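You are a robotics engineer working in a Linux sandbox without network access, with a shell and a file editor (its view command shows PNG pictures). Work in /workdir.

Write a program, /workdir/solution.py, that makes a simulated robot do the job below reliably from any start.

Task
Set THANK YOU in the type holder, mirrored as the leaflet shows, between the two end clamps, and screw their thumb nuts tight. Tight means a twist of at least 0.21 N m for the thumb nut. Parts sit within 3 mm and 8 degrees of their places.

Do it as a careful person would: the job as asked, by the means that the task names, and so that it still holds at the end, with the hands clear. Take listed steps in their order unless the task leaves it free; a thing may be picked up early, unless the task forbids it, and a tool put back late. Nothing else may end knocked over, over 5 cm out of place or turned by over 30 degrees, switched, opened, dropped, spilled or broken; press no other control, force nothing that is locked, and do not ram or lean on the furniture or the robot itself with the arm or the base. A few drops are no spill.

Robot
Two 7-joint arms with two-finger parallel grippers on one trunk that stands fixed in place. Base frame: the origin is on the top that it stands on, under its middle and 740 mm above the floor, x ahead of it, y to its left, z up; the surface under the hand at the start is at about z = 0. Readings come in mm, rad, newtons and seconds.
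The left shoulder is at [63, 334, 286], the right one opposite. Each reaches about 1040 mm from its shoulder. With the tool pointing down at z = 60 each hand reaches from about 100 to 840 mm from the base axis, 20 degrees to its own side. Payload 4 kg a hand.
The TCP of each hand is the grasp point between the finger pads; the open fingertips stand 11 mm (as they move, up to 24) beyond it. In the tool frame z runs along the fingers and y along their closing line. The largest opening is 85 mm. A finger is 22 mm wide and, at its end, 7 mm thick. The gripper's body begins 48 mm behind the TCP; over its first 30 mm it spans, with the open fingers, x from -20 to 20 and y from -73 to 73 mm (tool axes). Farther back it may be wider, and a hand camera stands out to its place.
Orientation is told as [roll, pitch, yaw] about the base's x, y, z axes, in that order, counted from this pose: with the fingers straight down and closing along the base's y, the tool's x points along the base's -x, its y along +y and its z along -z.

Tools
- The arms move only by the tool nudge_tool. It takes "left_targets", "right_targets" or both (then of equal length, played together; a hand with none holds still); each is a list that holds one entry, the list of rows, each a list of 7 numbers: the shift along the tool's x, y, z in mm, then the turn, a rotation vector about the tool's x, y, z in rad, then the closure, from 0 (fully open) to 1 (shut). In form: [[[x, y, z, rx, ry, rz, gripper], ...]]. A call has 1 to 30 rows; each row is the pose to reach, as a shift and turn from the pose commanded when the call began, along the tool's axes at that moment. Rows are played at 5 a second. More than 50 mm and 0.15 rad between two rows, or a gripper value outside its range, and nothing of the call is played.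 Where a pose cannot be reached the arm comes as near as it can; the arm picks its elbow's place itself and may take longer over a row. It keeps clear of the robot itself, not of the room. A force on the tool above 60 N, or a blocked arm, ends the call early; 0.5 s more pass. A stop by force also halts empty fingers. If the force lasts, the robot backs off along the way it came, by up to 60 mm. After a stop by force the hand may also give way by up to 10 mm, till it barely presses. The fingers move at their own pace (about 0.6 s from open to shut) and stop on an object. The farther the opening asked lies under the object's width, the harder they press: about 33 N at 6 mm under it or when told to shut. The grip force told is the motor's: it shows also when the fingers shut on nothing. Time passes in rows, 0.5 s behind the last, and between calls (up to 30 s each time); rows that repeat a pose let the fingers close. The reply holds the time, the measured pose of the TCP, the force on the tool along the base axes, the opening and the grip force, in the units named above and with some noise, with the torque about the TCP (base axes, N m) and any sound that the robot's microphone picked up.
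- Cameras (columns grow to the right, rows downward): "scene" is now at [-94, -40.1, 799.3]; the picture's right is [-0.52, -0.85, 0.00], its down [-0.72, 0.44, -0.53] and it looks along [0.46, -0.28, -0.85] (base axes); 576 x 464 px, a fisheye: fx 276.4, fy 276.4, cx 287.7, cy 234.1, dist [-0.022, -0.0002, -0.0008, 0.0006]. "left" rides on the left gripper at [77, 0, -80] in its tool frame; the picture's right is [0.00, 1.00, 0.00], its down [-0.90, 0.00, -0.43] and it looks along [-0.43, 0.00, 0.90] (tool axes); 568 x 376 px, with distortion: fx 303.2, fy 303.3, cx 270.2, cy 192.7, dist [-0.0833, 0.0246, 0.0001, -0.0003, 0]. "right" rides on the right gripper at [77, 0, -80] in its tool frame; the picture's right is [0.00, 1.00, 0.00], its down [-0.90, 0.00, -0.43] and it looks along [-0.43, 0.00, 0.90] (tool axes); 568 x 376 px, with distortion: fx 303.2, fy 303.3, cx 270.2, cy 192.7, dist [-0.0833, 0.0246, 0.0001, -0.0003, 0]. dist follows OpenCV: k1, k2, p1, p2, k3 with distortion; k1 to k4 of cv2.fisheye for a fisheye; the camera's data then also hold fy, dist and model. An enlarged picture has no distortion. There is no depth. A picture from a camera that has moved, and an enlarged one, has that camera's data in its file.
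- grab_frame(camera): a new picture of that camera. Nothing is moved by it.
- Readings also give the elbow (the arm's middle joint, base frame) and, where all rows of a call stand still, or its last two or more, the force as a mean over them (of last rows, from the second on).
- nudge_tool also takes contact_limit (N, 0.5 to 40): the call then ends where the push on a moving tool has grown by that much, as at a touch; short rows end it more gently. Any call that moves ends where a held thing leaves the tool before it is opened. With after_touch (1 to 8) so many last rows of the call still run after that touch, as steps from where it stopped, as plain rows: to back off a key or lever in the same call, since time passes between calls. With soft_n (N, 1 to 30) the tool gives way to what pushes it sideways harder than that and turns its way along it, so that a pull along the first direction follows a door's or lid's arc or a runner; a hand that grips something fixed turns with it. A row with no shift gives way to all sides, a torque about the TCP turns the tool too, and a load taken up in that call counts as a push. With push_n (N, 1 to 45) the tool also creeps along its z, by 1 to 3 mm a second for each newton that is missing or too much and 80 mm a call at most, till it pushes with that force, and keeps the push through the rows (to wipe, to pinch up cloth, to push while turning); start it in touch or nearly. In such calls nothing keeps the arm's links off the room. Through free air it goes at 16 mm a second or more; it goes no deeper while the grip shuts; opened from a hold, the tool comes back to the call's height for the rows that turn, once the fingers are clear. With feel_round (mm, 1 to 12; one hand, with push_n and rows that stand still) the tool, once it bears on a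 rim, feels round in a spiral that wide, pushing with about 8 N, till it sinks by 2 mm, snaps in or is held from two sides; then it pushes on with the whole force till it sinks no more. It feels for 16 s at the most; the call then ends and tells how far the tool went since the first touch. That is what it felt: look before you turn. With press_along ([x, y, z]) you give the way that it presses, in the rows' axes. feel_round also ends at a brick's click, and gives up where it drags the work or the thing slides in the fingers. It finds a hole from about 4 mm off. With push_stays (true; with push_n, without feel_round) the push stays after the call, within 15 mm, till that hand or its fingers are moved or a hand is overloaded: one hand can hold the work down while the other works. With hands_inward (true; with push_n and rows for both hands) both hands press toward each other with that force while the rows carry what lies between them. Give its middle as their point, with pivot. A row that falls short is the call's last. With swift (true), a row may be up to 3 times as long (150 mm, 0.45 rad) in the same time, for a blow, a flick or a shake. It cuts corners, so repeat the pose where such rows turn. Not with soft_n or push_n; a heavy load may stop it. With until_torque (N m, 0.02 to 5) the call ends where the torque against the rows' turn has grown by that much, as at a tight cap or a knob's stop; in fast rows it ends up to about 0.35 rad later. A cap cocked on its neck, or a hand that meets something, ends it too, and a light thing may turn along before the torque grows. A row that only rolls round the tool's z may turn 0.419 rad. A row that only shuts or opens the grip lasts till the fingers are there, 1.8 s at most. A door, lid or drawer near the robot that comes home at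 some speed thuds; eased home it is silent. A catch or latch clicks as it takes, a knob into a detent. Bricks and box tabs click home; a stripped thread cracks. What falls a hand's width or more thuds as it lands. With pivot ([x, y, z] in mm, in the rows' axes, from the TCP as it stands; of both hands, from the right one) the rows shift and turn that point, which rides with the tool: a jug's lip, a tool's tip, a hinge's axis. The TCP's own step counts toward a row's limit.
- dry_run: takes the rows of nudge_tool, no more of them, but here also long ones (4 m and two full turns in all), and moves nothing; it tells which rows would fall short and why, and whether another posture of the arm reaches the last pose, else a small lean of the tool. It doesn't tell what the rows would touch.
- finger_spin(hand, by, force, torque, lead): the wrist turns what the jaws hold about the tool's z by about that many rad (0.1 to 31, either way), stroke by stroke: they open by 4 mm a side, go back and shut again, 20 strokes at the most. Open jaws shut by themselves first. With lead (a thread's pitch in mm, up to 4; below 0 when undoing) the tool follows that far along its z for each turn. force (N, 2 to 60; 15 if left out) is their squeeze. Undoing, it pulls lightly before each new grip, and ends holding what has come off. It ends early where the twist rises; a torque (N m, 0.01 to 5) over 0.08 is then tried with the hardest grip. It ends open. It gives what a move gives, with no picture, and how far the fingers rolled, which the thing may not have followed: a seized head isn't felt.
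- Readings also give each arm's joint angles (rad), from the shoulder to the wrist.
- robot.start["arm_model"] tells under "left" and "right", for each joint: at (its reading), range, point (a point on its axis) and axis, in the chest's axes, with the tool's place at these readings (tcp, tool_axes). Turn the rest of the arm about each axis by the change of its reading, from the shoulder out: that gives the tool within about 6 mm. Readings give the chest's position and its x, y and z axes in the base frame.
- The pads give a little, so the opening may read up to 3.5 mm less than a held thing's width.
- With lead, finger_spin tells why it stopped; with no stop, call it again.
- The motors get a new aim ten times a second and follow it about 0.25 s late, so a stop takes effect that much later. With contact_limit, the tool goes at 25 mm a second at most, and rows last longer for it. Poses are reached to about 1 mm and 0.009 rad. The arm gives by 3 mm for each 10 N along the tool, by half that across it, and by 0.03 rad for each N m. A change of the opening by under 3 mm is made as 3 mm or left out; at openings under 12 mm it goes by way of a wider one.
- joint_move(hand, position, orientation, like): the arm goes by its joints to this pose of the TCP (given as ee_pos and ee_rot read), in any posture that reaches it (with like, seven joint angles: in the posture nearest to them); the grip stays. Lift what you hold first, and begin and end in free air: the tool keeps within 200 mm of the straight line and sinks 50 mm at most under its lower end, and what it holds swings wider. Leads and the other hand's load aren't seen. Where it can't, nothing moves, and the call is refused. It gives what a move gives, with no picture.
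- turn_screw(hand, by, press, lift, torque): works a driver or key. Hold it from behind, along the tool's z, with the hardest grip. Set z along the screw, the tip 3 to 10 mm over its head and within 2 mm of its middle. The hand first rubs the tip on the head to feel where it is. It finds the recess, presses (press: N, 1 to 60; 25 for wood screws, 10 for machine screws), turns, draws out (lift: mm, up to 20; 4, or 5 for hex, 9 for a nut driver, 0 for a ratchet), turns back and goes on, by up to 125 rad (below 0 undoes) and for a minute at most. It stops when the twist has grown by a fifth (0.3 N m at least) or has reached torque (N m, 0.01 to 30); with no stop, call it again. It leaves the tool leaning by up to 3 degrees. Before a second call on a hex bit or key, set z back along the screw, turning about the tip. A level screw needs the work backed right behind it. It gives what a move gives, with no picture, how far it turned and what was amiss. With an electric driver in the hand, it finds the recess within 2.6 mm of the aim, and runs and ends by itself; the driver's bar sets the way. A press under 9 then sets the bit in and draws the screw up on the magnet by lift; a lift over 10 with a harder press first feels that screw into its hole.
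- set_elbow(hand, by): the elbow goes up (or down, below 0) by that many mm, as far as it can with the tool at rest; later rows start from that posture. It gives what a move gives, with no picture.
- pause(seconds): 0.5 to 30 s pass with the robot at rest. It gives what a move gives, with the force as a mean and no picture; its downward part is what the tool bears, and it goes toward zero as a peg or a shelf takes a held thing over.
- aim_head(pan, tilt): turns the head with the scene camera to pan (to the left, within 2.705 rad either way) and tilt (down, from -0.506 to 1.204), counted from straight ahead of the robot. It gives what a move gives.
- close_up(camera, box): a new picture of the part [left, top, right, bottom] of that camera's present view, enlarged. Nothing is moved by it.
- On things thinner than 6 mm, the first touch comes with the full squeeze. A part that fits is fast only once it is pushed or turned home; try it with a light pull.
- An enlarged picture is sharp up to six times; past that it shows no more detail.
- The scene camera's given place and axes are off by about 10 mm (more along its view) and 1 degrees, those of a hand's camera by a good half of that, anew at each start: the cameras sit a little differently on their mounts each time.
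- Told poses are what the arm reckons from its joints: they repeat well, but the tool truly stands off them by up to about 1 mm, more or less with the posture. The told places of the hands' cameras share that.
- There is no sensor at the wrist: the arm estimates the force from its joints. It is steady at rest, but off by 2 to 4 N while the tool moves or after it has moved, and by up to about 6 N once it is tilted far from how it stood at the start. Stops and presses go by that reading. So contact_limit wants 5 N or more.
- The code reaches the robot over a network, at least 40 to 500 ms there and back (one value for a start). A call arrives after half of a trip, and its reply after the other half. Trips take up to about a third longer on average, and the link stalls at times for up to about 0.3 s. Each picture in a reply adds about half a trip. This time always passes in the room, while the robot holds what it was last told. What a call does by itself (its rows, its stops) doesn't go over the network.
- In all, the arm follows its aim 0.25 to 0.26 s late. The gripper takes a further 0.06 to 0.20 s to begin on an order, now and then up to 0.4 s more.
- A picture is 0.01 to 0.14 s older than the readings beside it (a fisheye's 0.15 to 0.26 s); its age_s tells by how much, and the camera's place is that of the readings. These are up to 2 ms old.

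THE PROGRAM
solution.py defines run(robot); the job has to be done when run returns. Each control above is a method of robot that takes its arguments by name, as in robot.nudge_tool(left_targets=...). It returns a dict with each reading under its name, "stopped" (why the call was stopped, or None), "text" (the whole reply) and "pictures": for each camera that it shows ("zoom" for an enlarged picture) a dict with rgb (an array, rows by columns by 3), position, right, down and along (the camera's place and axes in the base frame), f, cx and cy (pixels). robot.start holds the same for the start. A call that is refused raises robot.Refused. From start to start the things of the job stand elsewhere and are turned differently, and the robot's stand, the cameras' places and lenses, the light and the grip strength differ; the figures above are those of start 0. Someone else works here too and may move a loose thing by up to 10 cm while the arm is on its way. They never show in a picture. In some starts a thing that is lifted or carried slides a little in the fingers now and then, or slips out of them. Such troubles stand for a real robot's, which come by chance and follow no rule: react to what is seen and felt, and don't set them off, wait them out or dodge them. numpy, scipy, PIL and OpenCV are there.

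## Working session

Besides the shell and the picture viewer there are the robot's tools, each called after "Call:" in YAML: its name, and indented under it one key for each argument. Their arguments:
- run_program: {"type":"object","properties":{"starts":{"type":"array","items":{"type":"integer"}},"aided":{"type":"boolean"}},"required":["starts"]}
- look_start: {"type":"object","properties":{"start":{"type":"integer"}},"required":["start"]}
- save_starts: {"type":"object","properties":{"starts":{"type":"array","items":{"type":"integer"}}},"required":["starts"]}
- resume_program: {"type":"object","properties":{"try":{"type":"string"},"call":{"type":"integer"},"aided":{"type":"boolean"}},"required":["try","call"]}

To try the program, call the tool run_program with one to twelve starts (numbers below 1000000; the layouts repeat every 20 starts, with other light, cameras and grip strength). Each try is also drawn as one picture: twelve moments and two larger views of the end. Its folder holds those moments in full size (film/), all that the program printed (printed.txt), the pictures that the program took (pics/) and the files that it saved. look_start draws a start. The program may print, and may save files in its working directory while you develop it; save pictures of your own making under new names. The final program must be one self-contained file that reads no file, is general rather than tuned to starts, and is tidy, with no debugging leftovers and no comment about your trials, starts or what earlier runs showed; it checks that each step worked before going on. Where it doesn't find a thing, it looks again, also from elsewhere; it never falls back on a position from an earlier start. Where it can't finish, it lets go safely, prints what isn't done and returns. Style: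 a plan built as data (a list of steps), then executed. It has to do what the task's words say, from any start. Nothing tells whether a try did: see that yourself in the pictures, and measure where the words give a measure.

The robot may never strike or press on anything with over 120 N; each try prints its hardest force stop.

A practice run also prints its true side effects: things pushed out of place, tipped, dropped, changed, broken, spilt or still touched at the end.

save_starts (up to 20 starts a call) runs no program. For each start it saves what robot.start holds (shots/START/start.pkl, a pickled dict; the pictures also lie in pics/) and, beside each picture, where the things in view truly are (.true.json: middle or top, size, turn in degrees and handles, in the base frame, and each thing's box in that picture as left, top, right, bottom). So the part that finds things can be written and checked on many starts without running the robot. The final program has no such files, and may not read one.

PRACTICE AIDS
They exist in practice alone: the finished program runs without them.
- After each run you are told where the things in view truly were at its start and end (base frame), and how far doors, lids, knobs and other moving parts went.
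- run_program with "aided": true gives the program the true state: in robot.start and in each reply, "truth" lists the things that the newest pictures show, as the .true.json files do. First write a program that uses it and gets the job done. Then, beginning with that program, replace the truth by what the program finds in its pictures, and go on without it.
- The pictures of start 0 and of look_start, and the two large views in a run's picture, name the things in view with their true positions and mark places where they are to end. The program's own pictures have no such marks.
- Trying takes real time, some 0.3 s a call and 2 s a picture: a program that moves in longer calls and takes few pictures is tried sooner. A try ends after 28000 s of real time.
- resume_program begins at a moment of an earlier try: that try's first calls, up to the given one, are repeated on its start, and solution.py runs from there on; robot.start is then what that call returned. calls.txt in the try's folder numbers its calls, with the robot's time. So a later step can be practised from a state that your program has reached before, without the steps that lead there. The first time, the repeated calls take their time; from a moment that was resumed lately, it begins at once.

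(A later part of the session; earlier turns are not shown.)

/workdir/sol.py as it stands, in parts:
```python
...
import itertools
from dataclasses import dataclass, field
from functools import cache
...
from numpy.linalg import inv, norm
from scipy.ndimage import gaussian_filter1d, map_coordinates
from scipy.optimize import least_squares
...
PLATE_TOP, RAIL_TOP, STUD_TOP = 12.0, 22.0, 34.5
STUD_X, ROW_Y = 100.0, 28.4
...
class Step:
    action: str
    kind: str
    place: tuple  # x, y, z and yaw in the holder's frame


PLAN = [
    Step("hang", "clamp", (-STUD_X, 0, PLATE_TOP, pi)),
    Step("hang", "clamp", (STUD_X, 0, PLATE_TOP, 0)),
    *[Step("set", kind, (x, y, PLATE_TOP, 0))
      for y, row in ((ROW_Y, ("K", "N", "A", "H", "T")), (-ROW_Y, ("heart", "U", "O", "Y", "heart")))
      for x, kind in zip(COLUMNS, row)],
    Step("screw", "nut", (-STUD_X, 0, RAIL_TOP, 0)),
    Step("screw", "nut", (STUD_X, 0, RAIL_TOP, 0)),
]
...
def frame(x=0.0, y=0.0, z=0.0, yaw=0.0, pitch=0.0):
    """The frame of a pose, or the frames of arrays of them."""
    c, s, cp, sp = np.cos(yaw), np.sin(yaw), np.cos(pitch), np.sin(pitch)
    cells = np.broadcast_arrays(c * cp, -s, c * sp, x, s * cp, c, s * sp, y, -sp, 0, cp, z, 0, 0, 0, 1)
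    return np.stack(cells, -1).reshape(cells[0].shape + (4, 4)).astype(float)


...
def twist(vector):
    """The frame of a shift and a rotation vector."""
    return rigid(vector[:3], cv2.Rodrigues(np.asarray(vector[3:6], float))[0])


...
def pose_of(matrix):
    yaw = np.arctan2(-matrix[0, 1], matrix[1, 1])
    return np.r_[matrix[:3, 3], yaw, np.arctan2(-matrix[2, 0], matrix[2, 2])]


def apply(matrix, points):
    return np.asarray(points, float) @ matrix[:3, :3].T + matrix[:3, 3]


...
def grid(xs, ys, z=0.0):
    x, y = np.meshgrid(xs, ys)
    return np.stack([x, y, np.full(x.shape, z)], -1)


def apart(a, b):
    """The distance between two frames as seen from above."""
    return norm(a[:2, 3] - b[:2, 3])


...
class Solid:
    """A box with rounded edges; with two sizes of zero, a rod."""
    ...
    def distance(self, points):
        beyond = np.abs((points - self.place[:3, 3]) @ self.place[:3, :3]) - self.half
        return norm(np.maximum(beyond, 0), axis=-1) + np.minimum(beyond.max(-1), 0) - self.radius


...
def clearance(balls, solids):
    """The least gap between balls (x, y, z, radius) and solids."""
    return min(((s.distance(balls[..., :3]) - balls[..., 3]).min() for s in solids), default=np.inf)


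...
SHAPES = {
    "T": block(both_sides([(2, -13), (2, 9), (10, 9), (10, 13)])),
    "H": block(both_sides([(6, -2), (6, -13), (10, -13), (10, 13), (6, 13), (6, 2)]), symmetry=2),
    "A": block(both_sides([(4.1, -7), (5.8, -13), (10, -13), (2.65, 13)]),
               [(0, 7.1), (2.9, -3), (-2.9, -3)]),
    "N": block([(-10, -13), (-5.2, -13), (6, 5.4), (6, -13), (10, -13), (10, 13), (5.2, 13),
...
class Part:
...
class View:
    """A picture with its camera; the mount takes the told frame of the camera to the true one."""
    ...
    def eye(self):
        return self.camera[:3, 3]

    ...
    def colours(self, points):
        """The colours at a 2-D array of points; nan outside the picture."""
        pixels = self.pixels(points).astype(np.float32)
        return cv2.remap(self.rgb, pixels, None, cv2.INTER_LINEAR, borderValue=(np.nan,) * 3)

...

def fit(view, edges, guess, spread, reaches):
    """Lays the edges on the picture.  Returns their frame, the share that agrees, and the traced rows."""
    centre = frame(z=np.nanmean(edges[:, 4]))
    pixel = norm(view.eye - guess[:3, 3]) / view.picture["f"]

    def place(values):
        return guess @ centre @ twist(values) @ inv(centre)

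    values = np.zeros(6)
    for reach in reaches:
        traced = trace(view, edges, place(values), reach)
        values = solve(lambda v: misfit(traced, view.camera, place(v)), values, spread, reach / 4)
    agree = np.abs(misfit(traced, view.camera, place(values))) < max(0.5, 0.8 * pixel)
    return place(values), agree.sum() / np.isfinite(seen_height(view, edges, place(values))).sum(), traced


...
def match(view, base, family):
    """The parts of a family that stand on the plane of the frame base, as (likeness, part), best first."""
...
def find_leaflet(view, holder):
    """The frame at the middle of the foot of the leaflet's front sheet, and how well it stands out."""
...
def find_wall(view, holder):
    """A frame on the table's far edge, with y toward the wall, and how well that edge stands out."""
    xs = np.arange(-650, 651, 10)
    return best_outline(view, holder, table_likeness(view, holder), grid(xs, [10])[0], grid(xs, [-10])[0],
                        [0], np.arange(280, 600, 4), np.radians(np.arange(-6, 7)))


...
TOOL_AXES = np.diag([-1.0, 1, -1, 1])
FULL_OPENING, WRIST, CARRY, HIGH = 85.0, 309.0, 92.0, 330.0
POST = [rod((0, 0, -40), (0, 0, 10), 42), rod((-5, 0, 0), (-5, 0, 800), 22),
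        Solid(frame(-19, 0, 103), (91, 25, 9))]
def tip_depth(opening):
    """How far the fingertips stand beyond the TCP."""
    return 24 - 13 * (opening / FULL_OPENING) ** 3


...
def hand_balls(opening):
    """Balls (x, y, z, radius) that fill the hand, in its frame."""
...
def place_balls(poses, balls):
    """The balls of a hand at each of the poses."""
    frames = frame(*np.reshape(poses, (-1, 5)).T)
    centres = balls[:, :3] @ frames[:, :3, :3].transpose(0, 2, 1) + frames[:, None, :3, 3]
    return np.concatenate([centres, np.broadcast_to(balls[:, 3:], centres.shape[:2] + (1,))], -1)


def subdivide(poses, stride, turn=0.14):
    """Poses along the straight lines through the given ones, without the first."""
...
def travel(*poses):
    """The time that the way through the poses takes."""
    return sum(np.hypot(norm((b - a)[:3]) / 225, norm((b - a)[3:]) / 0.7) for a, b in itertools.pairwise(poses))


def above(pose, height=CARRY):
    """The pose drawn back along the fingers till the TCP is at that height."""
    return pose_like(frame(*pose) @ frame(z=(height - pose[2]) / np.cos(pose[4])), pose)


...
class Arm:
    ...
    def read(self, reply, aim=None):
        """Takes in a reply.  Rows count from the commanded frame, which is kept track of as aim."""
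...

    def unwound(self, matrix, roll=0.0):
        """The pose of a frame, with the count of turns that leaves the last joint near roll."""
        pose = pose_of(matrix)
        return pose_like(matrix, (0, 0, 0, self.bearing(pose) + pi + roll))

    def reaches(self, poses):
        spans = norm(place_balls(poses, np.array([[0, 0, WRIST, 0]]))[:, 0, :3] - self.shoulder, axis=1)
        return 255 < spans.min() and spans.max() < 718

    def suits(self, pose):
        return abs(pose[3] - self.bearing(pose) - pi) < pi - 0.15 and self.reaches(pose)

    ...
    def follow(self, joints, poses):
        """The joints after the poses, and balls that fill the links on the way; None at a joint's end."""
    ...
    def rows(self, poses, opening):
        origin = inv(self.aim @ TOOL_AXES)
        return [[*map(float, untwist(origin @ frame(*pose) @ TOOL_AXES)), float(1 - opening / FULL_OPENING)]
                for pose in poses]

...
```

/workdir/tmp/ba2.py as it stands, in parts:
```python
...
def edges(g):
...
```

```bash
cd /workdir; cat > src/d_room.py <<'E'
# ---------------------------------------------------------------------------------- planning

HOLDER_BOXES = [(0, 0, 124, 56, PLATE_TOP), (0, 0, 142, 11, PLATE_TOP), (0, 0, 59, 12, RAIL_TOP),
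                (0, 50, 78, 5, RAIL_TOP), (0, -50, 78, 5, RAIL_TOP),
                (STUD_X, 0, 4, 4, STUD_TOP), (-STUD_X, 0, 4, 4, STUD_TOP)]
TABLE_CELLS = grid(np.arange(-550, 551, 50), np.arange(-350, 351, 50), 15).reshape(-1, 3)
FREE_SPOTS = grid(np.arange(-300, 301, 60), np.arange(-250, 111, 60)).reshape(-1, 3)
PITCHES = (0, 0.2, -0.2, 0.4, -0.4, 0.6, -0.6)
PLAY = 10.0  # the fingers open by this much more than a part is wide


@dataclass
class Hold:
    arm: Arm
    part: Part
    grip: np.ndarray  # the hand's frame in the part's
    width: float

    def pose(self, place):
        return self.arm.unwound(place @ self.grip)

    def corners(self):
        """Points on the part, as balls in the hand's frame."""
        points = [(x + u * a, v * b, z) for x, a, b in self.part.shape.boxes
                  for u in (-1, 0, 1) for v in (-1, 0, 1) for z in (1, self.part.shape.height)]
        return np.c_[apply(inv(self.grip), points), np.zeros(len(points))]

    def balls(self):
        return np.vstack([hand_balls(round(self.width + PLAY)), self.corners()])


@dataclass
class Way:
    poses: list
    joints: np.ndarray  # at its end
    sweep: np.ndarray  # balls that fill all that the arm passes through


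class Room:
    """What is known of the table, and the ways that the arms can take over it."""

    def __init__(self, arms):
        self.arms = arms
        self.fixed = POST + [arm.column for arm in arms]
        self.holder, self.furniture = None, []
        self.loose, self.placed = [], {}
        self.unseen = np.ones(len(TABLE_CELLS), bool)
        self.barred = []
        self.dice = np.random.default_rng(0)

    @property
    def obstacles(self):
        return self.fixed + self.furniture

    def furnish(self, views):
        leaflet, _ = max((find_leaflet(view, self.holder) for view in views), key=lambda found: found[1])
        wall, _ = max((find_wall(view, self.holder) for view in views), key=lambda found: found[1])
        sheet = leaflet @ frame(0, -7, 0, pi / 2, -pi / 3)
        self.furniture = [Solid(sheet @ frame(150, 0, -20), (150, 210, 20), 8),
                          Solid(leaflet @ frame(0, 155, 125), (210, 35, 130), 8),
                          Solid(wall @ frame(0, 200, 500), (2000, 200, 1000))]

    def holder_solids(self):
        return [Solid(self.holder @ frame(x, y, top / 2), (a, b, top / 2)) for x, y, a, b, top in HOLDER_BOXES]

    def neighbours(self, place, but=None):
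        """The low things round a place."""
        parts = [part for part in (*self.loose, *self.placed.values())
                 if part is not but and apart(part.place, place) < 150]
        return [solid for part in parts for solid in part.solids()] + self.holder_solids()

    def on_holder(self, place):
        x, y, _ = apply(inv(self.holder), place[:3, 3])
        return abs(x) < 128 and abs(y) < 60

    def is_free(self, spot, but):
        return clearance(np.r_[spot[:2, 3], 5, 70], self.neighbours(spot, but) + self.obstacles) > 0

    # What the pictures show

    def in_sight(self, eye, points, solids, radius=0.0):
        """For each point, whether a cone of that radius from the eye to it is clear of the solids."""
        points = np.reshape(points, (-1, 1, 3))
        lengths = norm(points - eye, axis=-1, keepdims=True)
        shares = 45 / lengths + (1 - 45 / lengths) * np.linspace(0, 1, 24)[:, None]
        rays = eye + shares * (points - eye)
        return np.all([(solid.distance(rays) > radius * shares[..., 0]).all(1) for solid in solids], axis=0)

    def in_plain_view(self, view, points, solids):
        points = np.reshape(points, (-1, 3))
        around = points[:, None] + grid([-25, 25], [-25, 25]).reshape(-1, 3)
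        sharp = norm(points - view.eye, axis=1) ** 2 / view.eye[2] < 1.9 * view.picture["f"]
        return sharp & np.isfinite(view.colours(around)).all((1, 2)) & self.in_sight(view.eye, points, solids, 20)

    def notice(self, view, base, screens=None):
        """Takes the parts in a picture into the list.  Given what may screen parts, strikes out the missing."""
        if screens is not None:
            screens = screens + self.obstacles
            self.unseen &= ~self.in_plain_view(view, apply(base, TABLE_CELLS), screens)
            self.loose = [part for part in self.loose if self.on_holder(part.place)
                          or not self.in_plain_view(view, part.top, screens)[0]]
        seen = []
        for _, part in sorted((hit for family in FAMILIES for hit in match(view, base, family)),
                              key=lambda hit: -hit[0]):
            if all(apart(part.place, other.place) > 25 for other in seen):
                seen.append(part)
                if not self.on_holder(part.place) and self.in_sight(view.eye, part.top, self.obstacles)[0]:
                    self.enter(part, view)

    def enter(self, part, view):
        part.seen_from = norm(view.eye - part.top)
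        same = [other for other in self.loose if apart(part.place, other.place) < 30]
        if all(part.seen_from < max(other.seen_from, 300) for other in same):
            self.loose = [other for other in self.loose if other not in same] + [part]

    def lose(self, place):
        """Marks the table round a place as to be looked at anew."""
        self.unseen |= norm(apply(self.holder, TABLE_CELLS)[:, :2] - place[:2, 3], axis=1) < 150

    # Ways

    def vias(self, start, end):
        """Lists of poses to go by, in the order of the time that they take."""
        def raised(pose, height):
            return np.r_[pose[:2], max(pose[2], height), pose[3:]]

        def astray(share):
            pose = start + (end - start) * np.clip(share + self.dice.normal(0, 0.3) * np.array([0, 0, 0, 1, 1]), 0, 1)
            pose[:2] += self.dice.normal(0, 110, 2)
            return np.r_[pose[:2], self.dice.uniform(CARRY, HIGH + 30), pose[3:]]

        choices = [[], [np.r_[start[:3], end[3:]]], [np.r_[end[:3], start[3:]]],
                   [raised(end, start[2])], [raised(start, end[2])], [raised(start, HIGH), raised(end, HIGH)]]
        choices += [[astray(0.5)] for _ in range(60)] + [[astray(0.2), astray(0.8)] for _ in range(90)]
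        return sorted(choices, key=lambda vias: travel(start, *vias, end) + 0.3 * len(vias))

    def ways(self, arm, start, joints, poses, balls, others=()):
        """The clear ways from the start to the first of the poses, and straight on through the rest."""
        solids = self.obstacles + list(others)
        links_solids = [solid for solid in solids if solid is not arm.column]
        margin = min(20, *(clearance(place_balls(pose, balls), solids) - 1 for pose in (start, poses[0])))
        for vias in self.vias(start, poses[0]):
            path = subdivide([start, *vias, poses[0]], 20, 0.1)
            hand = place_balls(path, balls)
            if arm.reaches(path[2:]) and clearance(hand, solids) > margin:
                followed = arm.follow(joints, [start, *vias, *poses])
                if followed and clearance(followed[1], links_solids) > min(10, margin):
                    yield Way([*vias, *poses], followed[0], np.vstack([hand.reshape(-1, 4), followed[1].reshape(-1, 4)]))

    def fits(self, hold, place, low_things):
        """Whether the hand can come down to the part, or with it, at that place."""
        arm, pose = hold.arm, hold.pose(place)
        if not (arm.suits(pose) and arm.suits(above(pose))):
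            return False
        if any(arm is other and travel(above(pose), barred) < 0.15 for other, barred in self.barred):
            return False
        balls = place_balls(np.linspace(pose, above(pose), 7), hold.balls())
        return clearance(balls, self.obstacles) > 4 and clearance(balls, low_things) > 0.9

    def holds(self, part, any_way=False):
        """The holds by which a part can be taken: those to put it in by, or any."""
        shape, low_things = part.shape, self.neighbours(part.place, part)
        for arm, (x, turn, width, direct), pitch in itertools.product(self.arms, shape.holds, PITCHES):
            if any_way or (direct and not pitch):
                tips = frame(x, 0, shape.tip_height + 11 * abs(np.sin(pitch)), turn, pitch)
                hold = Hold(arm, part, tips @ frame(z=tip_depth(width)), width)
                if self.fits(hold, part.place, low_things):
                    yield hold

    def direct_transfers(self, part, step):
        for hold in self.holds(part):
            for yaw in np.arange(part.shape.symmetry) * 2 * pi / part.shape.symmetry:
                goal = hold.arm.holder @ frame(*step.place) @ frame(yaw=yaw)
                room_to_turn = step.action != "screw" or 0.6 < hold.arm.roll(hold.pose(goal)) < 2.2
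                if room_to_turn and self.fits(hold, goal, []):
                    yield hold, goal

    def spot_transfers(self, holds, but):
        spots = [spot for spot in FREE_SPOTS if self.is_free(self.holder @ frame(*spot), but)]
        return [(hold, hold.arm.holder @ frame(*spot, yaw))
                for hold in holds for spot in spots for yaw in np.arange(0.2, 2 * pi, pi / 3)]

    def effort(self, transfer):
        hold, goal = transfer
        pick, put = above(hold.pose(hold.part.place)), above(hold.pose(goal))
        return travel(hold.arm.pose, pick, put) + 6 * abs(pick[4]) + hold.part.seen_from / 300

    def is_passable(self, hold, goal):
        arm, pick, put = hold.arm, hold.pose(hold.part.place), hold.pose(goal)
        there = next(self.ways(arm, arm.pose, arm.joints, [above(pick), pick, above(pick)], hold.balls()), None)
        return there and next(self.ways(arm, above(pick), there.joints, [above(put), put], hold.balls()), None)

    def plan(self, step):
        """A hold, the part's goal, and whether that is its place in the holder and not just a handier one."""
        parts = [part for part in self.loose if part.kind == step.kind]
        for hold, goal in sorted((t for part in parts for t in self.direct_transfers(part, step)), key=self.effort):
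            if self.is_passable(hold, goal):
                return hold, goal, True
        transfers = [t for part in parts for t in self.spot_transfers(list(self.holds(part, any_way=True)), part)]
        failures = {}
        for hold, goal in sorted(transfers, key=self.effort):
            if failures.get(id(hold), 0) < 3 and apart(goal, hold.part.place) > 30 and self.fits(hold, goal, []):
                if any(self.direct_transfers(Part(step.kind, goal), step)):
                    if self.is_passable(hold, goal):
                        return hold, goal, False
                    failures[id(hold)] = failures.get(id(hold), 0) + 1
        return None

    def outlooks(self, point, heights):
        """Arms and poses from which a hand's camera has the point in the middle, the handiest first."""
        choices = []
        for arm, height, yaw in itertools.product(self.arms, heights, np.arange(0, 2 * pi, pi / 6)):
            pose = arm.unwound(frame(*point[:2], height, yaw) @ frame(39 - 0.48 * height))
            if (arm.suits(pose) and clearance(place_balls(pose, hand_balls(FULL_OPENING)), self.obstacles) > 20
                    and self.in_sight(apply(frame(*pose), CAMERA), point, self.obstacles, 10)[0]):
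                choices.append((arm, pose))
        return sorted(choices, key=lambda choice: travel(choice[0].pose, choice[1]))

    def rests(self, arm):
        """Poses high up and away from the holder, the handiest first."""
        poses = [arm.unwound(frame(*arm.shoulder[:2], HIGH, bearing) @ frame(-radius))
                 for radius in (290, 400) for bearing in np.arange(0.8, 5.5, 0.3)]
        poses = [pose for pose in poses if norm(pose[:2] - self.holder[:2, 3]) > 280
                 and clearance(place_balls(pose, hand_balls(FULL_OPENING)), self.obstacles) > 30]
        return sorted(poses, key=lambda pose: travel(arm.pose, pose))


E
python3 - <<'E'
import re
p='/workdir/src/a_head.py'; s=open(p).read()
s=s.replace("from dataclasses import dataclass, field","from dataclasses import dataclass").replace("import gaussian_filter1d, map_coordinates","import gaussian_filter1d")
s=s.replace('''    kind: str
    place: np.ndarray

    @property
    def shape(self):
        return SHAPES[self.kind]
''','''    kind: str
    place: np.ndarray
    seen_from: float = 0.0  # the distance of the camera that saw it

    @property
    def shape(self):
        return SHAPES[self.kind]

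    @property
    def top(self):
        return apply(self.place, (0, 0, self.shape.height))
''')
open(p,'w').write(s)
p='/workdir/src/c_arm.py'; s=open(p).read()
s=s.replace('''FULL_OPENING, WRIST, CARRY, HIGH = 85.0, 309.0, 92.0, 330.0
''','''FULL_OPENING, WRIST, CAMERA = 85, 309.0, (-77, 0, 80)
CARRY, HIGH = 92.0, 330.0  # heights of the TCP that clear the parts, and the leaflet
''')
s=s.replace('''    def unwound(self, matrix''','''    def roll(self, pose):
        """About how far the last joint stands from its middle."""
        return pose[3] - self.bearing(pose) - pi

    def unwound(self, matrix''')
s=s.replace("return abs(pose[3] - self.bearing(pose) - pi) < pi - 0.15 and self.reaches(pose)","return abs(self.roll(pose)) < pi - 0.15 and self.reaches(pose)")
s=s.replace("return 255 < spans.min() and spans.max() < 718","return ((255 < spans) & (spans < 718)).all()")
open(p,'w').write(s)
p='/workdir/src/b_vision.py'; s=open(p).read()
s=s.replace('''def fit(view, edges, guess, spread, reaches):
    """Lays the edges on the picture.  Returns their frame, the share that agrees, and the traced rows."""
    centre = frame(z=np.nanmean(edges[:, 4]))''','''def fit(view, edges, guess, spread, reaches, turn=0.0):
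    """Lays the edges on the picture.  Returns their frame, the share that agrees, and the traced rows.

    The spread tells how far the guess may be off, along and about its axes turned by turn.
    """
    centre = frame(z=np.nanmean(edges[:, 4]), yaw=turn)''')
open(p,'w').write(s)
E
cat > build.sh <<'E'
#!/bin/sh
cd /workdir
cat src/[a-e]_*.py > solution.py
cp solution.py sol.py
if [ "$1" = dbg ]; then cat src/z_debug.py >> solution.py; fi
E
cat > tmp/t_plan.py <<'E'
import sys,json,time,pickle; sys.path.insert(0,'/workdir')
from sol import *
import sol
np.set_printoptions(suppress=True,linewidth=200,precision=2)
M,HH=pickle.load(open('tmp/scene_mounts.pkl','rb'))
def kind(t):
    n=t['name'].split(); return n[1].upper() if n[0]=='letter' else 'heart' if n[0]=='heart' else n[-1]
def truth(s):
    T={}
    for cam in ('scene','left','right'):
        for t in json.load(open(f'shots/{s}/pics/000_{cam}.true.json'))['things']:
            T[(t['name'],tuple(t['centre']))]=t
    return list(T.values())
class R: pass
def setup(s):
    r=R(); r.start=pickle.load(open(f'shots/{s}/start.pkl','rb'))
    arms=[Arm(r,n) for n in ('left','right')]; room=Room(arms); room.holder=HH[s]
    for a in arms: a.holder=HH[s]
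    room.furnish([View(r.start['pictures']['scene'],twist(M[s]))])
    for t in truth(s):
        if t['name']!='leaflet':
            pl=frame(*t['centre'][:2],0,np.radians(t['yaw']))
            if kind(t)=='clamp': pl=pl@frame(10.5)
            room.loose.append(Part(kind(t),pl))
    return arms,room
def sim(room,arm,poses,balls):
    w=next(room.ways(arm,arm.pose,arm.joints,poses,balls),None)
    if w is None: return None
    t=travel(arm.pose,*w.poses); arm.pose,arm.joints=w.poses[-1],w.joints; return t,len(w.poses)-len(poses)
if __name__=='__main__':
  for s in [int(a) for a in sys.argv[1:]]:
    arms,room=setup(s); print('START',s,len(room.loose)); T=0; t0=time.time()
    for step in PLAN:
        for k in range(3):
            t=time.time(); p=room.plan(step)
            if p is None: print('  ',step.kind,'NO PLAN',[pose_of(q.place)[[0,1,3]] for q in room.loose if q.kind==step.kind],round(time.time()-t,1)); break
            hold,goal,final=p; arm=hold.arm; pick,put=hold.pose(hold.part.place),hold.pose(goal)
            a=sim(room,arm,[above(pick),pick,above(pick)],hold.balls()); b=a and sim(room,arm,[above(put),put,above(put)],hold.balls())
            if not final or not b or time.time()-t>2 or abs(arm.joints[2])>1.2: print('  ',step.kind,arm.name,'final' if final else 'RELOC',pick,put,a,b,arm.joints,round(time.time()-t,1))
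            if not b: continue
            T+=a[0]+b[0]; hold.part.place=goal
            if final: room.loose.remove(hold.part); room.placed[step]=hold.part; break
    print('   travel',round(T),'cpu',round(time.time()-t0),[a.joints for a in arms])
E
./build.sh; (python3 tmp/t_plan.py 0 1 2 3 4 5 6 7 8 > tmp/p1.txt 2>&1 &); timeout 550 python3 tmp/t_plan.py 9 10 11 12 13 14 16 17 18 19 > tmp/p2.txt 2>&1; cat tmp/p1.txt tmp/p2.txt
```

```text
START 0 14
   heart left RELOC [ 96.34 -44.84  38.92   2.74  -0.2 ] [160.92 -73.94  38.92   3.07  -0.2 ] (np.float64(1.9480860546013126), 0) (np.float64(1.0499390883817163), 0) [ 1.48  0.63  0.47  1.84 -0.56  0.92 -0.62] 1.3
   nut right RELOC [ 771.74 -336.91   28.73    5.22   -0.2 ] [ 659.65 -329.16   28.73    5.69   -0.2 ] (np.float64(2.352778352102658), 0) (np.float64(1.4243933767285455), 0) [-0.37  0.96 -0.88  1.45  1.    1.05  1.8 ] 2.3
   travel 75 cpu 6 [array([ 1.43,  0.77,  0.59,  1.58, -0.49,  0.95, -0.67]), array([-0.48,  0.74, -0.96,  1.98,  0.81,  0.87,  1.42])]
START 1 14
   travel 87 cpu 4 [array([ 1.21,  0.63,  0.39,  1.77, -0.32,  0.79, -0.69]), array([-0.25,  0.44, -0.7 ,  2.33,  0.55,  0.54,  0.7 ])]
START 2 14
   clamp right final [245.17 274.49  26.13   4.08  -0.  ] [325.19 -45.08  38.13   4.72  -0.  ] (np.float64(6.401896077483527), 2) (np.float64(2.1986916489826935), 0) [ 0.94  0.5   0.17  2.01 -0.14  0.64  0.89] 2.2
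   clamp right RELOC [ 243.24 -488.29   25.28    3.79   -0.4 ] [ 321.82 -373.25   25.28    3.34   -0.4 ] (np.float64(3.0404381272618735), 0) (np.float64(1.5103180663770517), 0) [ 0.43  0.65  0.67  1.98 -0.27  1.02  0.6 ] 20.9
   K right RELOC [ 112.14 -237.74   39.28    4.85   -0.6 ] [  79.72 -133.18   39.28    4.39   -0.6 ] (np.float64(2.0224373824881927), 1) (np.float64(1.4144280817166774), 1) [ 1.49  0.65  0.19  1.99 -0.16  1.12  0.06] 1.0
   heart right RELOC [ 89.52 -27.88  38.53   5.29   0.2 ] [196.06 -30.04  38.53   4.92   0.2 ] (np.float64(1.8629601192869574), 0) (np.float64(1.1868600608962723), 0) [ 0.86  0.36 -0.15  2.36 -0.3   0.3   1.06] 1.2
   travel 78 cpu 27 [array([ 1.02,  0.88, -0.06,  1.19,  0.06,  1.07,  0.48]), array([ 0.37,  0.33,  0.09,  2.35, -0.06,  0.46,  2.12])]
START 3 12
   clamp NO PLAN [] 0.0
   N right RELOC [169.   346.    37.21   4.01  -0.  ] [194.35 313.22  37.21   4.39  -0.  ] (np.float64(1.7942315796251307), 0) (np.float64(1.0572409346708178), 0) [ 1.49  1.03  0.36  0.89 -0.32  1.26  0.04] 2.6
   N right RELOC [194.35 313.22  37.21   4.39  -0.  ] [194.55 253.22  37.21   4.39  -0.  ] (np.float64(0.4870456087025352), 0) (np.float64(0.7537122753692018), 0) [ 1.52  0.89  0.36  1.21 -0.31  1.09  0.11] 1.8
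   N right RELOC [194.55 253.22  37.21   4.39  -0.  ] [194.35 313.22  37.21   4.39  -0.  ] (np.float64(0.4870456087025352), 0) (np.float64(0.7537122753692018), 0) [ 1.5   1.03  0.36  0.89 -0.32  1.26  0.05] 3.0
   H left RELOC [271.34 461.66  38.92   1.71   0.2 ] [255.26 497.88  38.92   1.25   0.2 ] (np.float64(1.5752260493209396), 0) (np.float64(1.159375595209559), 0) [-1.62  0.79 -1.2   2.2   0.75  0.93  1.83] 1.3
   heart left RELOC [337.   463.    37.21   1.22  -0.  ] [195.12  73.22  37.21   1.25  -0.  ] (np.float64(1.640500454661295), 0) (np.float64(2.4219364025299024), 1) [ 0.38  0.55 -0.94  2.29  0.76  0.66 -0.  ] 3.2
   heart right final [195.12  73.22  36.81   5.96  -0.  ] [295.99 302.14  48.81   1.57  -0.  ] (np.float64(6.827011297842475), 0) (np.float64(6.772862904027962), 1) [ 1.49  1.18  0.96  0.78 -0.87  1.46 -2.44] 2.5
   O NO PLAN [] 0.0
   travel 86 cpu 16 [array([-0.35,  0.34, -0.31,  2.38,  0.23,  0.45, -0.95]), array([ 1.1 ,  0.78,  0.07,  1.42, -0.06,  0.95,  1.34])]
START 4 14
   K right RELOC [ 306.38 -388.97   38.53    2.11   -0.2 ] [ 360.5  -363.77   38.53    2.56   -0.2 ] (np.float64(1.4547162889211562), 0) (np.float64(1.1805377859561013), 0) [-0.02  0.49  0.25  2.09 -0.25  0.79 -0.14] 17.6
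   nut right RELOC [ 796.7  -408.18   28.73    2.74    0.2 ] [ 692.16 -358.75   28.73    2.56    0.2 ] (np.float64(2.3933922946608046), 0) (np.float64(1.150927332076758), 0) [ 0.21  0.84  0.35  1.35 -0.2   0.82 -0.45] 1.8
   travel 69 cpu 21 [array([ 1.48,  0.91,  0.82,  1.4 , -0.69,  1.13, -0.56]), array([ 0.02,  0.55, -0.07,  1.91,  0.06,  0.69,  0.65])]
START 5 14
   clamp left final [495.68 446.39  26.13   2.22  -0.  ] [405.3  230.71  38.13   0.79  -0.  ] (np.float64(3.951567645226723), 0) (np.float64(2.7721306271234423), 0) [ 2.64 -0.72  2.06  2.13  0.89  0.85  1.23] 0.1
   clamp left final [  88.76 -104.99   26.13    1.26   -0.  ] [263.91  89.26  38.13   0.79  -0.  ] None None [ 2.64 -0.72  2.06  2.13  0.89  0.85  1.23] 2.0
   clamp right RELOC [  90.21 -100.52   27.84    4.4    -0.2 ] [ 202.91 -126.05   27.84    4.13   -0.2 ] (np.float64(3.8317378144942853), 1) (np.float64(1.2372856836323671), 0) [ 1.19  0.42  0.29  2.23 -0.15  0.72  0.2 ] 15.8
   clamp left final [ 200.31 -129.96   26.13    0.99   -0.  ] [263.91  89.26  38.13   0.79  -0.  ] (np.float64(5.355409013206699), 2) (np.float64(1.532792712146803), 0) [ 0.8   0.39 -0.08  2.23  0.06  0.52  1.43] 2.1
   travel 76 cpu 22 [array([ 1.33,  0.43,  0.61,  2.25, -0.45,  0.58, -0.38]), array([ 0.86,  1.08, -0.46,  0.86,  0.42,  1.28,  1.93])]
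START 6 14
   clamp left RELOC [147.31  35.23  24.36   0.59   0.2 ] [  41.78 -126.32   24.36    1.      0.2 ] (np.float64(2.8895416463999792), 1) (np.float64(2.000775374494166), 1) [ 1.32  0.54 -0.27  1.99  0.05  0.46  0.57] 2.0
   H NO PLAN [array([  25.  , -254.  ,   -2.71])] 11.8
   O left final [ 127.   -100.     36.81    3.77   -0.  ] [ 315.02 -176.33   48.81    2.37   -0.  ] (np.float64(4.379428374084859), 2) (np.float64(2.5830045107019686), 0) [ 1.02  0.82 -0.16  1.34  0.14  0.99 -0.43] 2.0
   travel 86 cpu 17 [array([ 1.02,  0.82, -0.16,  1.34,  0.14,  0.99, -0.43]), array([ 0.08,  0.48, -0.28,  2.09,  0.23,  0.6 ,  1.07])]
START 7 14
   T right RELOC [294.8  376.04  38.53   6.72  -0.2 ] [310.89 325.26  38.53   6.22  -0.2 ] (np.float64(1.5932969907953864), 0) (np.float64(1.2271471075903737), 0) [1.33 1.11 0.09 0.7  0.12 1.29 1.76] 1.3
   U right RELOC [ 99.59 190.16  38.53   5.31   0.2 ] [ 63.11 150.99  38.53   5.17   0.2 ] (np.float64(2.8511267148884145), 0) (np.float64(0.7925281757979407), 0) [ 1.49  0.56  0.01  1.92 -0.23  0.51  0.75] 19.3
   U right RELOC [ 63.11 150.99  38.53   5.17   0.2 ] [105.56 108.59  38.53   5.17   0.2 ] (np.float64(0.4849816243506291), 0) (np.float64(0.7516482910172956), 0) [ 1.34  0.5  -0.03  2.03 -0.25  0.46  0.89] 10.2
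   heart left RELOC [796.31 275.41  38.92   3.05   0.2 ] [608.5  455.01  38.92   2.56   0.2 ] (np.float64(4.330556209595633), 1) (np.float64(1.84606430125025), 0) [-0.56  0.77 -0.39  1.55  0.17  0.74  0.75] 0.5
   travel 85 cpu 33 [array([ 0.12,  0.55,  0.09,  1.91, -0.07,  0.69, -0.78]), array([ 0.97,  0.82, -0.16,  1.35,  0.14,  0.98,  1.98])]
START 8 14
   clamp right RELOC [-36.55 103.99  24.36   6.81   0.2 ] [ 54.94 115.42  24.36   7.28   0.2 ] (np.float64(3.0516845599252473), 1) (np.float64(1.3914828762769207), 0) [ 1.    0.93 -0.92  1.57  0.61  1.16  2.09] 13.7
   K right RELOC [ 273.26 -384.81   38.53    2.74   -0.2 ] [ 306.47 -391.78   38.53    2.56   -0.2 ] (np.float64(1.7103061887114976), 0) (np.float64(0.7770322108930251), 0) [ 0.01  0.43  0.43  2.23 -0.31  0.74  0.08] 1.4
   K right RELOC [ 306.47 -391.78   38.53    2.56   -0.2 ] [ 263.7  -349.69   38.53    2.56   -0.2 ] (np.float64(0.4849816243506291), 0) (np.float64(0.7516482910172956), 0) [ 0.13  0.36  0.45  2.39 -0.34  0.65  0.02] 14.4
   nut right RELOC [ -4.78 246.25  28.73   6.91  -0.2 ] [ 82.57 157.45  28.73   7.01  -0.2 ] (np.float64(3.073781897702324), 0) (np.float64(1.152466983170009), 0) [ 1.01  0.89 -1.07  1.82  1.15  1.07  1.3 ] 1.5
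   travel 92 cpu 32 [array([ 0.84,  0.71, -0.52,  1.71,  0.44,  0.85,  2.37]), array([-0.13,  0.63, -0.97,  2.18,  0.79,  0.75,  0.99])]
START 9 14
   clamp right RELOC [82.09 91.69 27.84  6.67  0.2 ] [157.95  23.52  27.84   6.75   0.2 ] (np.float64(2.732545185610973), 0) (np.float64(1.04750266824349), 0) [ 1.39  0.57  0.32  1.92 -0.38  0.88  2.78] 6.9
   K right RELOC [ 298.72 -408.75   38.53    2.2    -0.2 ] [ 332.06 -488.66   38.53    2.57   -0.2 ] (np.float64(1.279323274824413), 0) (np.float64(1.1306113966177724), 0) [ 0.02  0.62  0.81  2.04 -0.51  0.93  0.52] 0.7
   T right RELOC [ 258.57 -360.72   38.53    2.98   -0.2 ] [ 331.28 -403.81   38.53    2.57   -0.2 ] (np.float64(3.083149026212471), 1) (np.float64(1.1937648135622974), 0) [ 2.31 -0.52  2.56  2.15  0.32  0.77 -0.55] 1.3
   T right final [ 327.39 -401.29   36.81    2.57   -0.  ] [ 386.83 -237.67   48.81    5.51   -0.  ] (np.float64(0.7844805846989076), 0) (np.float64(4.656846810709859), 0) [ 2.55 -0.82  1.88  2.19  1.01  0.95  1.08] 0.1
   heart left RELOC [ 173.1  -279.22   39.28    0.72    0.6 ] [ 163.41 -221.93   39.28    0.99    0.6 ] (np.float64(2.9189071177973878), 0) (np.float64(1.063207270135501), 0) [ 0.67  0.77 -0.57  1.88 -0.48  0.32  1.54] 0.4
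   travel 100 cpu 18 [array([ 1.16,  1.07,  0.09,  0.78, -0.09,  1.3 , -0.31]), array([ 0.75,  0.56,  0.91,  2.17, -0.68,  0.73,  2.2 ])]
START 10 14
   Y right RELOC [ 791.77 -337.06   38.92    3.6     0.2 ] [ 693.32 -358.43   38.92    3.09    0.2 ] (np.float64(3.8613058901072286), 1) (np.float64(1.331470592979472), 0) [-0.16  0.82 -0.2   1.37  0.22  0.77 -0.16] 0.5
   travel 77 cpu 2 [array([ 0.83,  1.  , -0.57,  1.09,  0.51,  1.18,  2.54]), array([-0.34,  0.64, -0.6 ,  1.89,  0.51,  0.77,  1.03])]
START 11 14
   K left RELOC [ 168.43 -341.24   39.62    3.56   -0.4 ] [ 144.38 -184.8    39.62    3.34   -0.4 ] (np.float64(3.5789125928875287), 0) (np.float64(1.2553343078666803), 0) [ 1.44  0.83  0.53  1.52 -0.83  1.19 -0.79] 3.7
   K left RELOC [ 144.38 -184.8    39.62    3.34   -0.4 ] [  84.3  -124.88   39.62    3.34   -0.4 ] (np.float64(0.5055084728977749), 0) (np.float64(0.8826320895306004), 0) [ 1.54  0.7   0.52  1.81 -0.86  1.03 -0.73] 16.5
   K left RELOC [  84.3  -124.88   39.62    3.34   -0.4 ] [144.22 -64.8   39.62   3.34  -0.4 ] (np.float64(0.5055084728977749), 0) (np.float64(0.8826320895306004), 0) [ 1.39  0.66  0.55  1.91 -0.82  1.04 -0.55] 14.9
   T left RELOC [ 174.83 -288.11   39.62    3.7    -0.4 ] [ 204.47 -244.72   39.62    3.34   -0.4 ] (np.float64(2.2176270981048924), 0) (np.float64(1.0595795624436264), 0) [ 1.36  1.    0.61  1.16 -0.89  1.4  -0.85] 2.2
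   T left final [ 195.42 -246.56   36.81    1.77   -0.  ] [ 353.88 -294.15   48.81    1.57   -0.  ] None None [ 1.36  1.    0.61  1.16 -0.89  1.4  -0.85] 1.3
   Y right RELOC [ 557.19 -486.7    39.25    1.01   -0.4 ] [ 429.03 -552.26   39.25    0.72   -0.4 ] (np.float64(2.9249706344752964), 1) (np.float64(1.278937948024085), 0) [-1.15  0.63 -0.38  1.94 -0.31  0.63 -1.32] 0.5
   Y right final [ 435.82 -546.24   36.81    0.72   -0.  ] [ 297.05 -270.13   48.81    4.71   -0.  ] (np.float64(1.0788102346448065), 0) (np.float64(7.335750318132114), 2) [-0.65  0.67 -1.29  2.42  0.99  0.79  0.19] 3.3
   nut right final [ 443.   -679.     27.01    4.33   -0.  ] [ 325.55 -346.39   49.01    4.71   -0.  ] (np.float64(3.063678205371372), 0) (np.float64(2.043681610443686), 0) [-0.93  0.7  -1.26  2.36  0.99  0.83  0.53] 0.1
   travel 85 cpu 45 [array([ 1.49,  1.16,  0.92,  0.83, -0.82,  1.43, -2.43]), array([-0.93,  0.7 , -1.26,  2.36,  0.99,  0.83,  0.53])]
START 12 14
   clamp left RELOC [130.    64.    22.58   4.14  -0.  ] [198.28  27.03  22.58   4.65  -0.  ] (np.float64(2.517675931477444), 0) (np.float64(1.4273902137955512), 0) [ 1.16  0.42  0.02  2.18 -0.02  0.54 -2.63] 0.9
   U left RELOC [ 97.   -43.    37.21   2.36  -0.  ] [187.8   27.69  37.21   2.56  -0.  ] (np.float64(3.625633001893238), 1) (np.float64(1.0722310372823223), 0) [ 0.73  0.49 -0.58  2.18  0.47  0.6  -1.07] 0.7
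   O left RELOC [799.14 391.3   38.92   3.75   0.2 ] [650.64 406.99  38.92   3.6    0.2 ] (np.float64(4.045332296974816), 0) (np.float64(1.1829548894997928), 0) [-0.24  0.77 -0.26  1.51  0.39  0.73 -0.66] 0.7
   travel 88 cpu 4 [array([-0.11,  0.57, -0.24,  1.9 ,  0.2 ,  0.7 , -1.03]), array([ 1.18,  0.81,  0.22,  1.37, -0.19,  0.99,  2.22])]
START 13 14
   clamp right RELOC [133.     7.    22.58   3.72  -0.  ] [279.45  57.45  22.58   4.13  -0.  ] (np.float64(2.8757823982952995), 0) (np.float64(1.5216789627756229), 0) [ 0.61  0.71 -0.69  1.8   0.59  0.85 -0.59] 0.6
   O right final [295.   -74.    36.81   4.07  -0.  ] [ 385.1  -246.32   48.81    5.5    -0.  ] (np.float64(3.0485045433049316), 0) (np.float64(2.6054170773189465), 0) [-0.54  0.8  -1.21  2.15  0.98  0.93  1.1 ] 0.1
   Y right RELOC [ 242.83 -408.76   38.92    5.36    0.2 ] [ 315.85 -407.61   38.92    5.18    0.2 ] (np.float64(1.51302688584544), 0) (np.float64(0.8920549060325487), 0) [-1.29  0.88 -1.31  2.2   0.84  0.97  1.5 ] 1.3
   travel 81 cpu 3 [array([ 1.37,  0.85,  0.59,  1.4 , -0.51,  1.05, -0.68]), array([-0.44,  0.7 , -0.79,  1.89,  0.67,  0.83,  0.09])]
START 14 14
   travel 63 cpu 3 [array([ 0.98,  1.22, -0.29,  0.46,  0.28,  1.47,  2.81]), array([-0.37,  0.66, -0.67,  1.89,  0.56,  0.79,  0.97])]
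START 16 14
   clamp right final [-56.09 141.82  26.13   7.35  -0.  ] [ 265.92 -157.26   38.13    2.36   -0.  ] None None [ 1.38  0.4   0.03  2.22 -0.02  0.52 -2.13] 1.6
   clamp right RELOC [-53.81 145.92  27.84   4.21  -0.2 ] [-19.78 120.6   27.84   3.6   -0.2 ] (np.float64(3.762870148759022), 1) (np.float64(1.4713825052898777), 0) [ 1.35  0.71 -0.38  1.67  0.08  0.87 -1.25] 13.2
   K right RELOC [ 244.62 -474.32   38.53    3.07   -0.2 ] [ 404.13 -308.32   38.53    2.56   -0.2 ] (np.float64(2.430408471081667), 1) (np.float64(1.7277885648839448), 0) [ 0.1   0.54  0.21  1.97 -0.27  0.84 -0.29] 1.0
   A right RELOC [ 306.71 -379.08   38.92    3.12   -0.2 ] [ 362.55 -348.47   38.92    3.08   -0.2 ] (np.float64(2.4899414208864394), 0) (np.float64(0.7703683679319431), 0) [ 0.1   0.5   0.22  2.06 -0.13  0.8   0.15] 1.3
   O left RELOC [-62.27 -70.29  38.53  -1.19   0.2 ] [-109.13 -140.67   38.53   -1.63    0.2 ] (np.float64(2.0961932421066445), 2) (np.float64(1.2320521288177089), 0) [ 1.45  1.02 -0.91  1.32  0.67  1.33  2.4 ] 0.7
   O right final [-108.84 -136.05   36.81    7.79   -0.  ] [ 174.85 -106.35   48.81    2.36   -0.  ] (np.float64(8.611981361881018), 1) None [ 2.45  0.3   0.2   2.41 -0.14  0.43  2.52] 9.4
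   O right RELOC [-108.84 -136.05   36.81    7.79   -0.  ] [-151.27  -93.62   36.81    7.79   -0.  ] (np.float64(0.4906101671302892), 0) (np.float64(0.7572768337969558), 0) [ 2.47  0.39  0.23  2.24 -0.17  0.53  2.54] 14.7
   Y left final [ 331.   -204.     36.81    1.9    -0.  ] [ 191.89 -123.39   48.81   -0.79   -0.  ] (np.float64(5.919875596243703), 0) (np.float64(4.289607479019931), 0) [ 0.84  0.77 -0.72  1.7   0.62  0.91  2.11] 2.8
   heart left final [ 161.   -240.     36.81    4.47   -0.  ] [ 208.93 -140.43   48.81    2.36   -0.  ] (np.float64(8.87710742063579), 2) (np.float64(3.440599516395572), 0) [ 1.04  0.71 -0.35  1.63  0.3   0.85 -0.73] 3.4
   nut right final [ 583.   -267.     27.01    5.53   -0.  ] [124.5  -15.84  49.01   5.5   -0.  ] (np.float64(5.417156093571618), 1) None [ 2.84 -0.83  2.48  1.53  0.57  0.98  1.86] 2.4
   nut right final [ 583.   -267.     27.01    4.75   -0.  ] [124.5  -15.84  49.01   5.5   -0.  ] (np.float64(1.6996865166579438), 0) (np.float64(3.5968969405833855), 1) [ 1.96  0.48  0.8   2.24 -0.59  0.64  1.62] 2.0
   nut right RELOC [ 47.46 223.83  29.11   5.62   0.6 ] [ 69.66 193.41  29.11   5.44   0.6 ] (np.float64(2.131222041025867), 1) (np.float64(0.9942655176901867), 0) [ 1.43  0.65  0.38  2.05 -1.39  0.78  2.34] 7.6
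   nut right RELOC [ 66.93 196.5   29.44   5.44   0.4 ] [ 24.5  154.08  29.44   5.44   0.4 ] (np.float64(3.0194742001192196), 2) (np.float64(0.8704368426496232), 0) [ 1.63  0.55  0.31  2.07 -1.07  0.54  1.85] 17.6
   nut right RELOC [ 24.5  154.08  29.44   5.44   0.4 ] [ 66.93 111.65  29.44   5.44   0.4 ] (np.float64(0.6037701759829567), 0) (np.float64(0.8704368426496234), 0) [ 1.47  0.5   0.28  2.17 -1.09  0.55  2.03] 35.9
   travel 101 cpu 116 [array([ 1.04,  0.71, -0.35,  1.63,  0.3 ,  0.85, -0.73]), array([ 1.47,  0.5 ,  0.28,  2.17, -1.09,  0.55,  2.03])]
START 17 14
   N left RELOC [  42.62 -146.68   38.53    0.07    0.2 ] [  80.04 -164.8    38.53    0.47    0.2 ] (np.float64(2.6333457136541987), 0) (np.float64(1.0761169852103842), 0) [ 1.4   0.64  0.02  1.74 -0.3   0.73  1.51] 11.8
   N left final [  75.9  -166.88   36.81    0.47   -0.  ] [ 340.12 -121.42   48.81    2.36   -0.  ] None None [ 1.4   0.64  0.02  1.74 -0.3   0.73  1.51] 1.8
   N left final [  75.9  -166.88   36.81    0.47   -0.  ] [ 340.12 -121.42   48.81   -0.78   -0.  ] None None [ 1.4   0.64  0.02  1.74 -0.3   0.73  1.51] 1.3
   T right RELOC [ 263.1  -453.62   38.92    4.52    0.2 ] [ 371.71 -551.55   38.92    4.13    0.2 ] (np.float64(2.5267071298126442), 0) (np.float64(1.3240673536306726), 0) [-1.39  0.71 -0.87  1.98  0.49  0.73  1.26] 0.5
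   travel 74 cpu 16 [array([ 1.35,  0.97,  0.62,  1.13, -0.54,  1.19,  0.03]), array([-0.4 ,  0.71, -1.  ,  2.07,  0.83,  0.84,  1.26])]
START 18 14
   A right final [ 476.   -298.     36.81    1.9    -0.  ] [ 358.21 -140.2    48.81    5.5    -0.  ] (np.float64(1.6698980198012356), 0) (np.float64(5.60000903273451), 0) [-0.26  0.99 -1.4   2.09  1.12  1.16  0.67] 0.1
   T right final [ 586.   -487.     36.81    3.12   -0.  ] [ 392.43 -174.14   48.81    5.5    -0.  ] (np.float64(4.355692498002652), 0) (np.float64(4.153790767112548), 0) [-0.37  1.01 -1.4   2.05  1.12  1.19  0.82] 0.1
   heart right RELOC [ 52.92 216.7   38.92   1.99  -0.2 ] [162.82  81.91  38.92   2.04  -0.2 ] (np.float64(2.743887550426442), 0) (np.float64(1.2578392081243057), 0) [ 0.83  0.55 -0.51  2.05  0.27  0.47 -2.59] 0.9
   nut right final [ 701.   -334.     27.01    3.61   -0.  ] [ 409.5  -231.06   49.01    4.72   -0.  ] (np.float64(4.474977916449936), 1) (np.float64(2.5979417964476497), 1) [-0.49  0.85 -1.22  2.06  1.    1.    0.31] 0.1
   travel 87 cpu 3 [array([ 1.56,  0.71,  0.71,  1.75, -0.58,  0.89, -1.39]), array([-0.49,  0.85, -1.22,  2.06,  1.  ,  1.  ,  0.31])]
START 19 13
   clamp right RELOC [ 299.   -615.     22.58    1.97   -0.  ] [154.33 -72.46  22.58   2.29  -0.  ] (np.float64(3.0213334718660754), 1) (np.float64(3.3552726356753757), 1) [ 0.79  0.39 -0.54  2.34  0.42  0.5  -2.51] 0.8
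   T NO PLAN [] 0.0
   U right RELOC [ 470.   -541.     36.81    1.24   -0.  ] [146.43 -79.38  36.81   1.77  -0.  ] (np.float64(2.148938447587475), 0) (np.float64(3.5133302308911083), 1) [ 0.99  0.34 -0.3   2.38  0.22  0.45 -2.85] 0.9
   Y left RELOC [ 279.58 -386.65   38.53    1.22    0.2 ] [ 149.42 -196.33   38.53    0.72    0.2 ] (np.float64(1.4693981520175141), 0) (np.float64(1.7502524844249354), 1) [ 1.08  0.72 -0.32  1.62  0.05  0.74  1.07] 0.7
   heart left RELOC [479.98  74.55  38.53   0.87   0.2 ] [390.65 102.69  38.53   0.72   0.2 ] (np.float64(2.6333832411591276), 1) (np.float64(0.9494366503359928), 0) [-0.09  0.73 -0.8   1.87  0.43  0.82  1.53] 1.0
   nut right RELOC [ 428.   -609.     27.01    1.85   -0.  ] [146.43 -79.38  27.01   2.03  -0.  ] (np.float64(3.3084180735706727), 1) (np.float64(3.3557620473541974), 1) [ 1.13  0.32 -0.13  2.38  0.09  0.44 -2.45] 6.9
   travel 87 cpu 14 [array([ 1.25,  1.05,  0.03,  0.82, -0.03,  1.27, -1.22]), array([ 1.13,  0.32, -0.13,  2.38,  0.09,  0.44, -2.45])]
```

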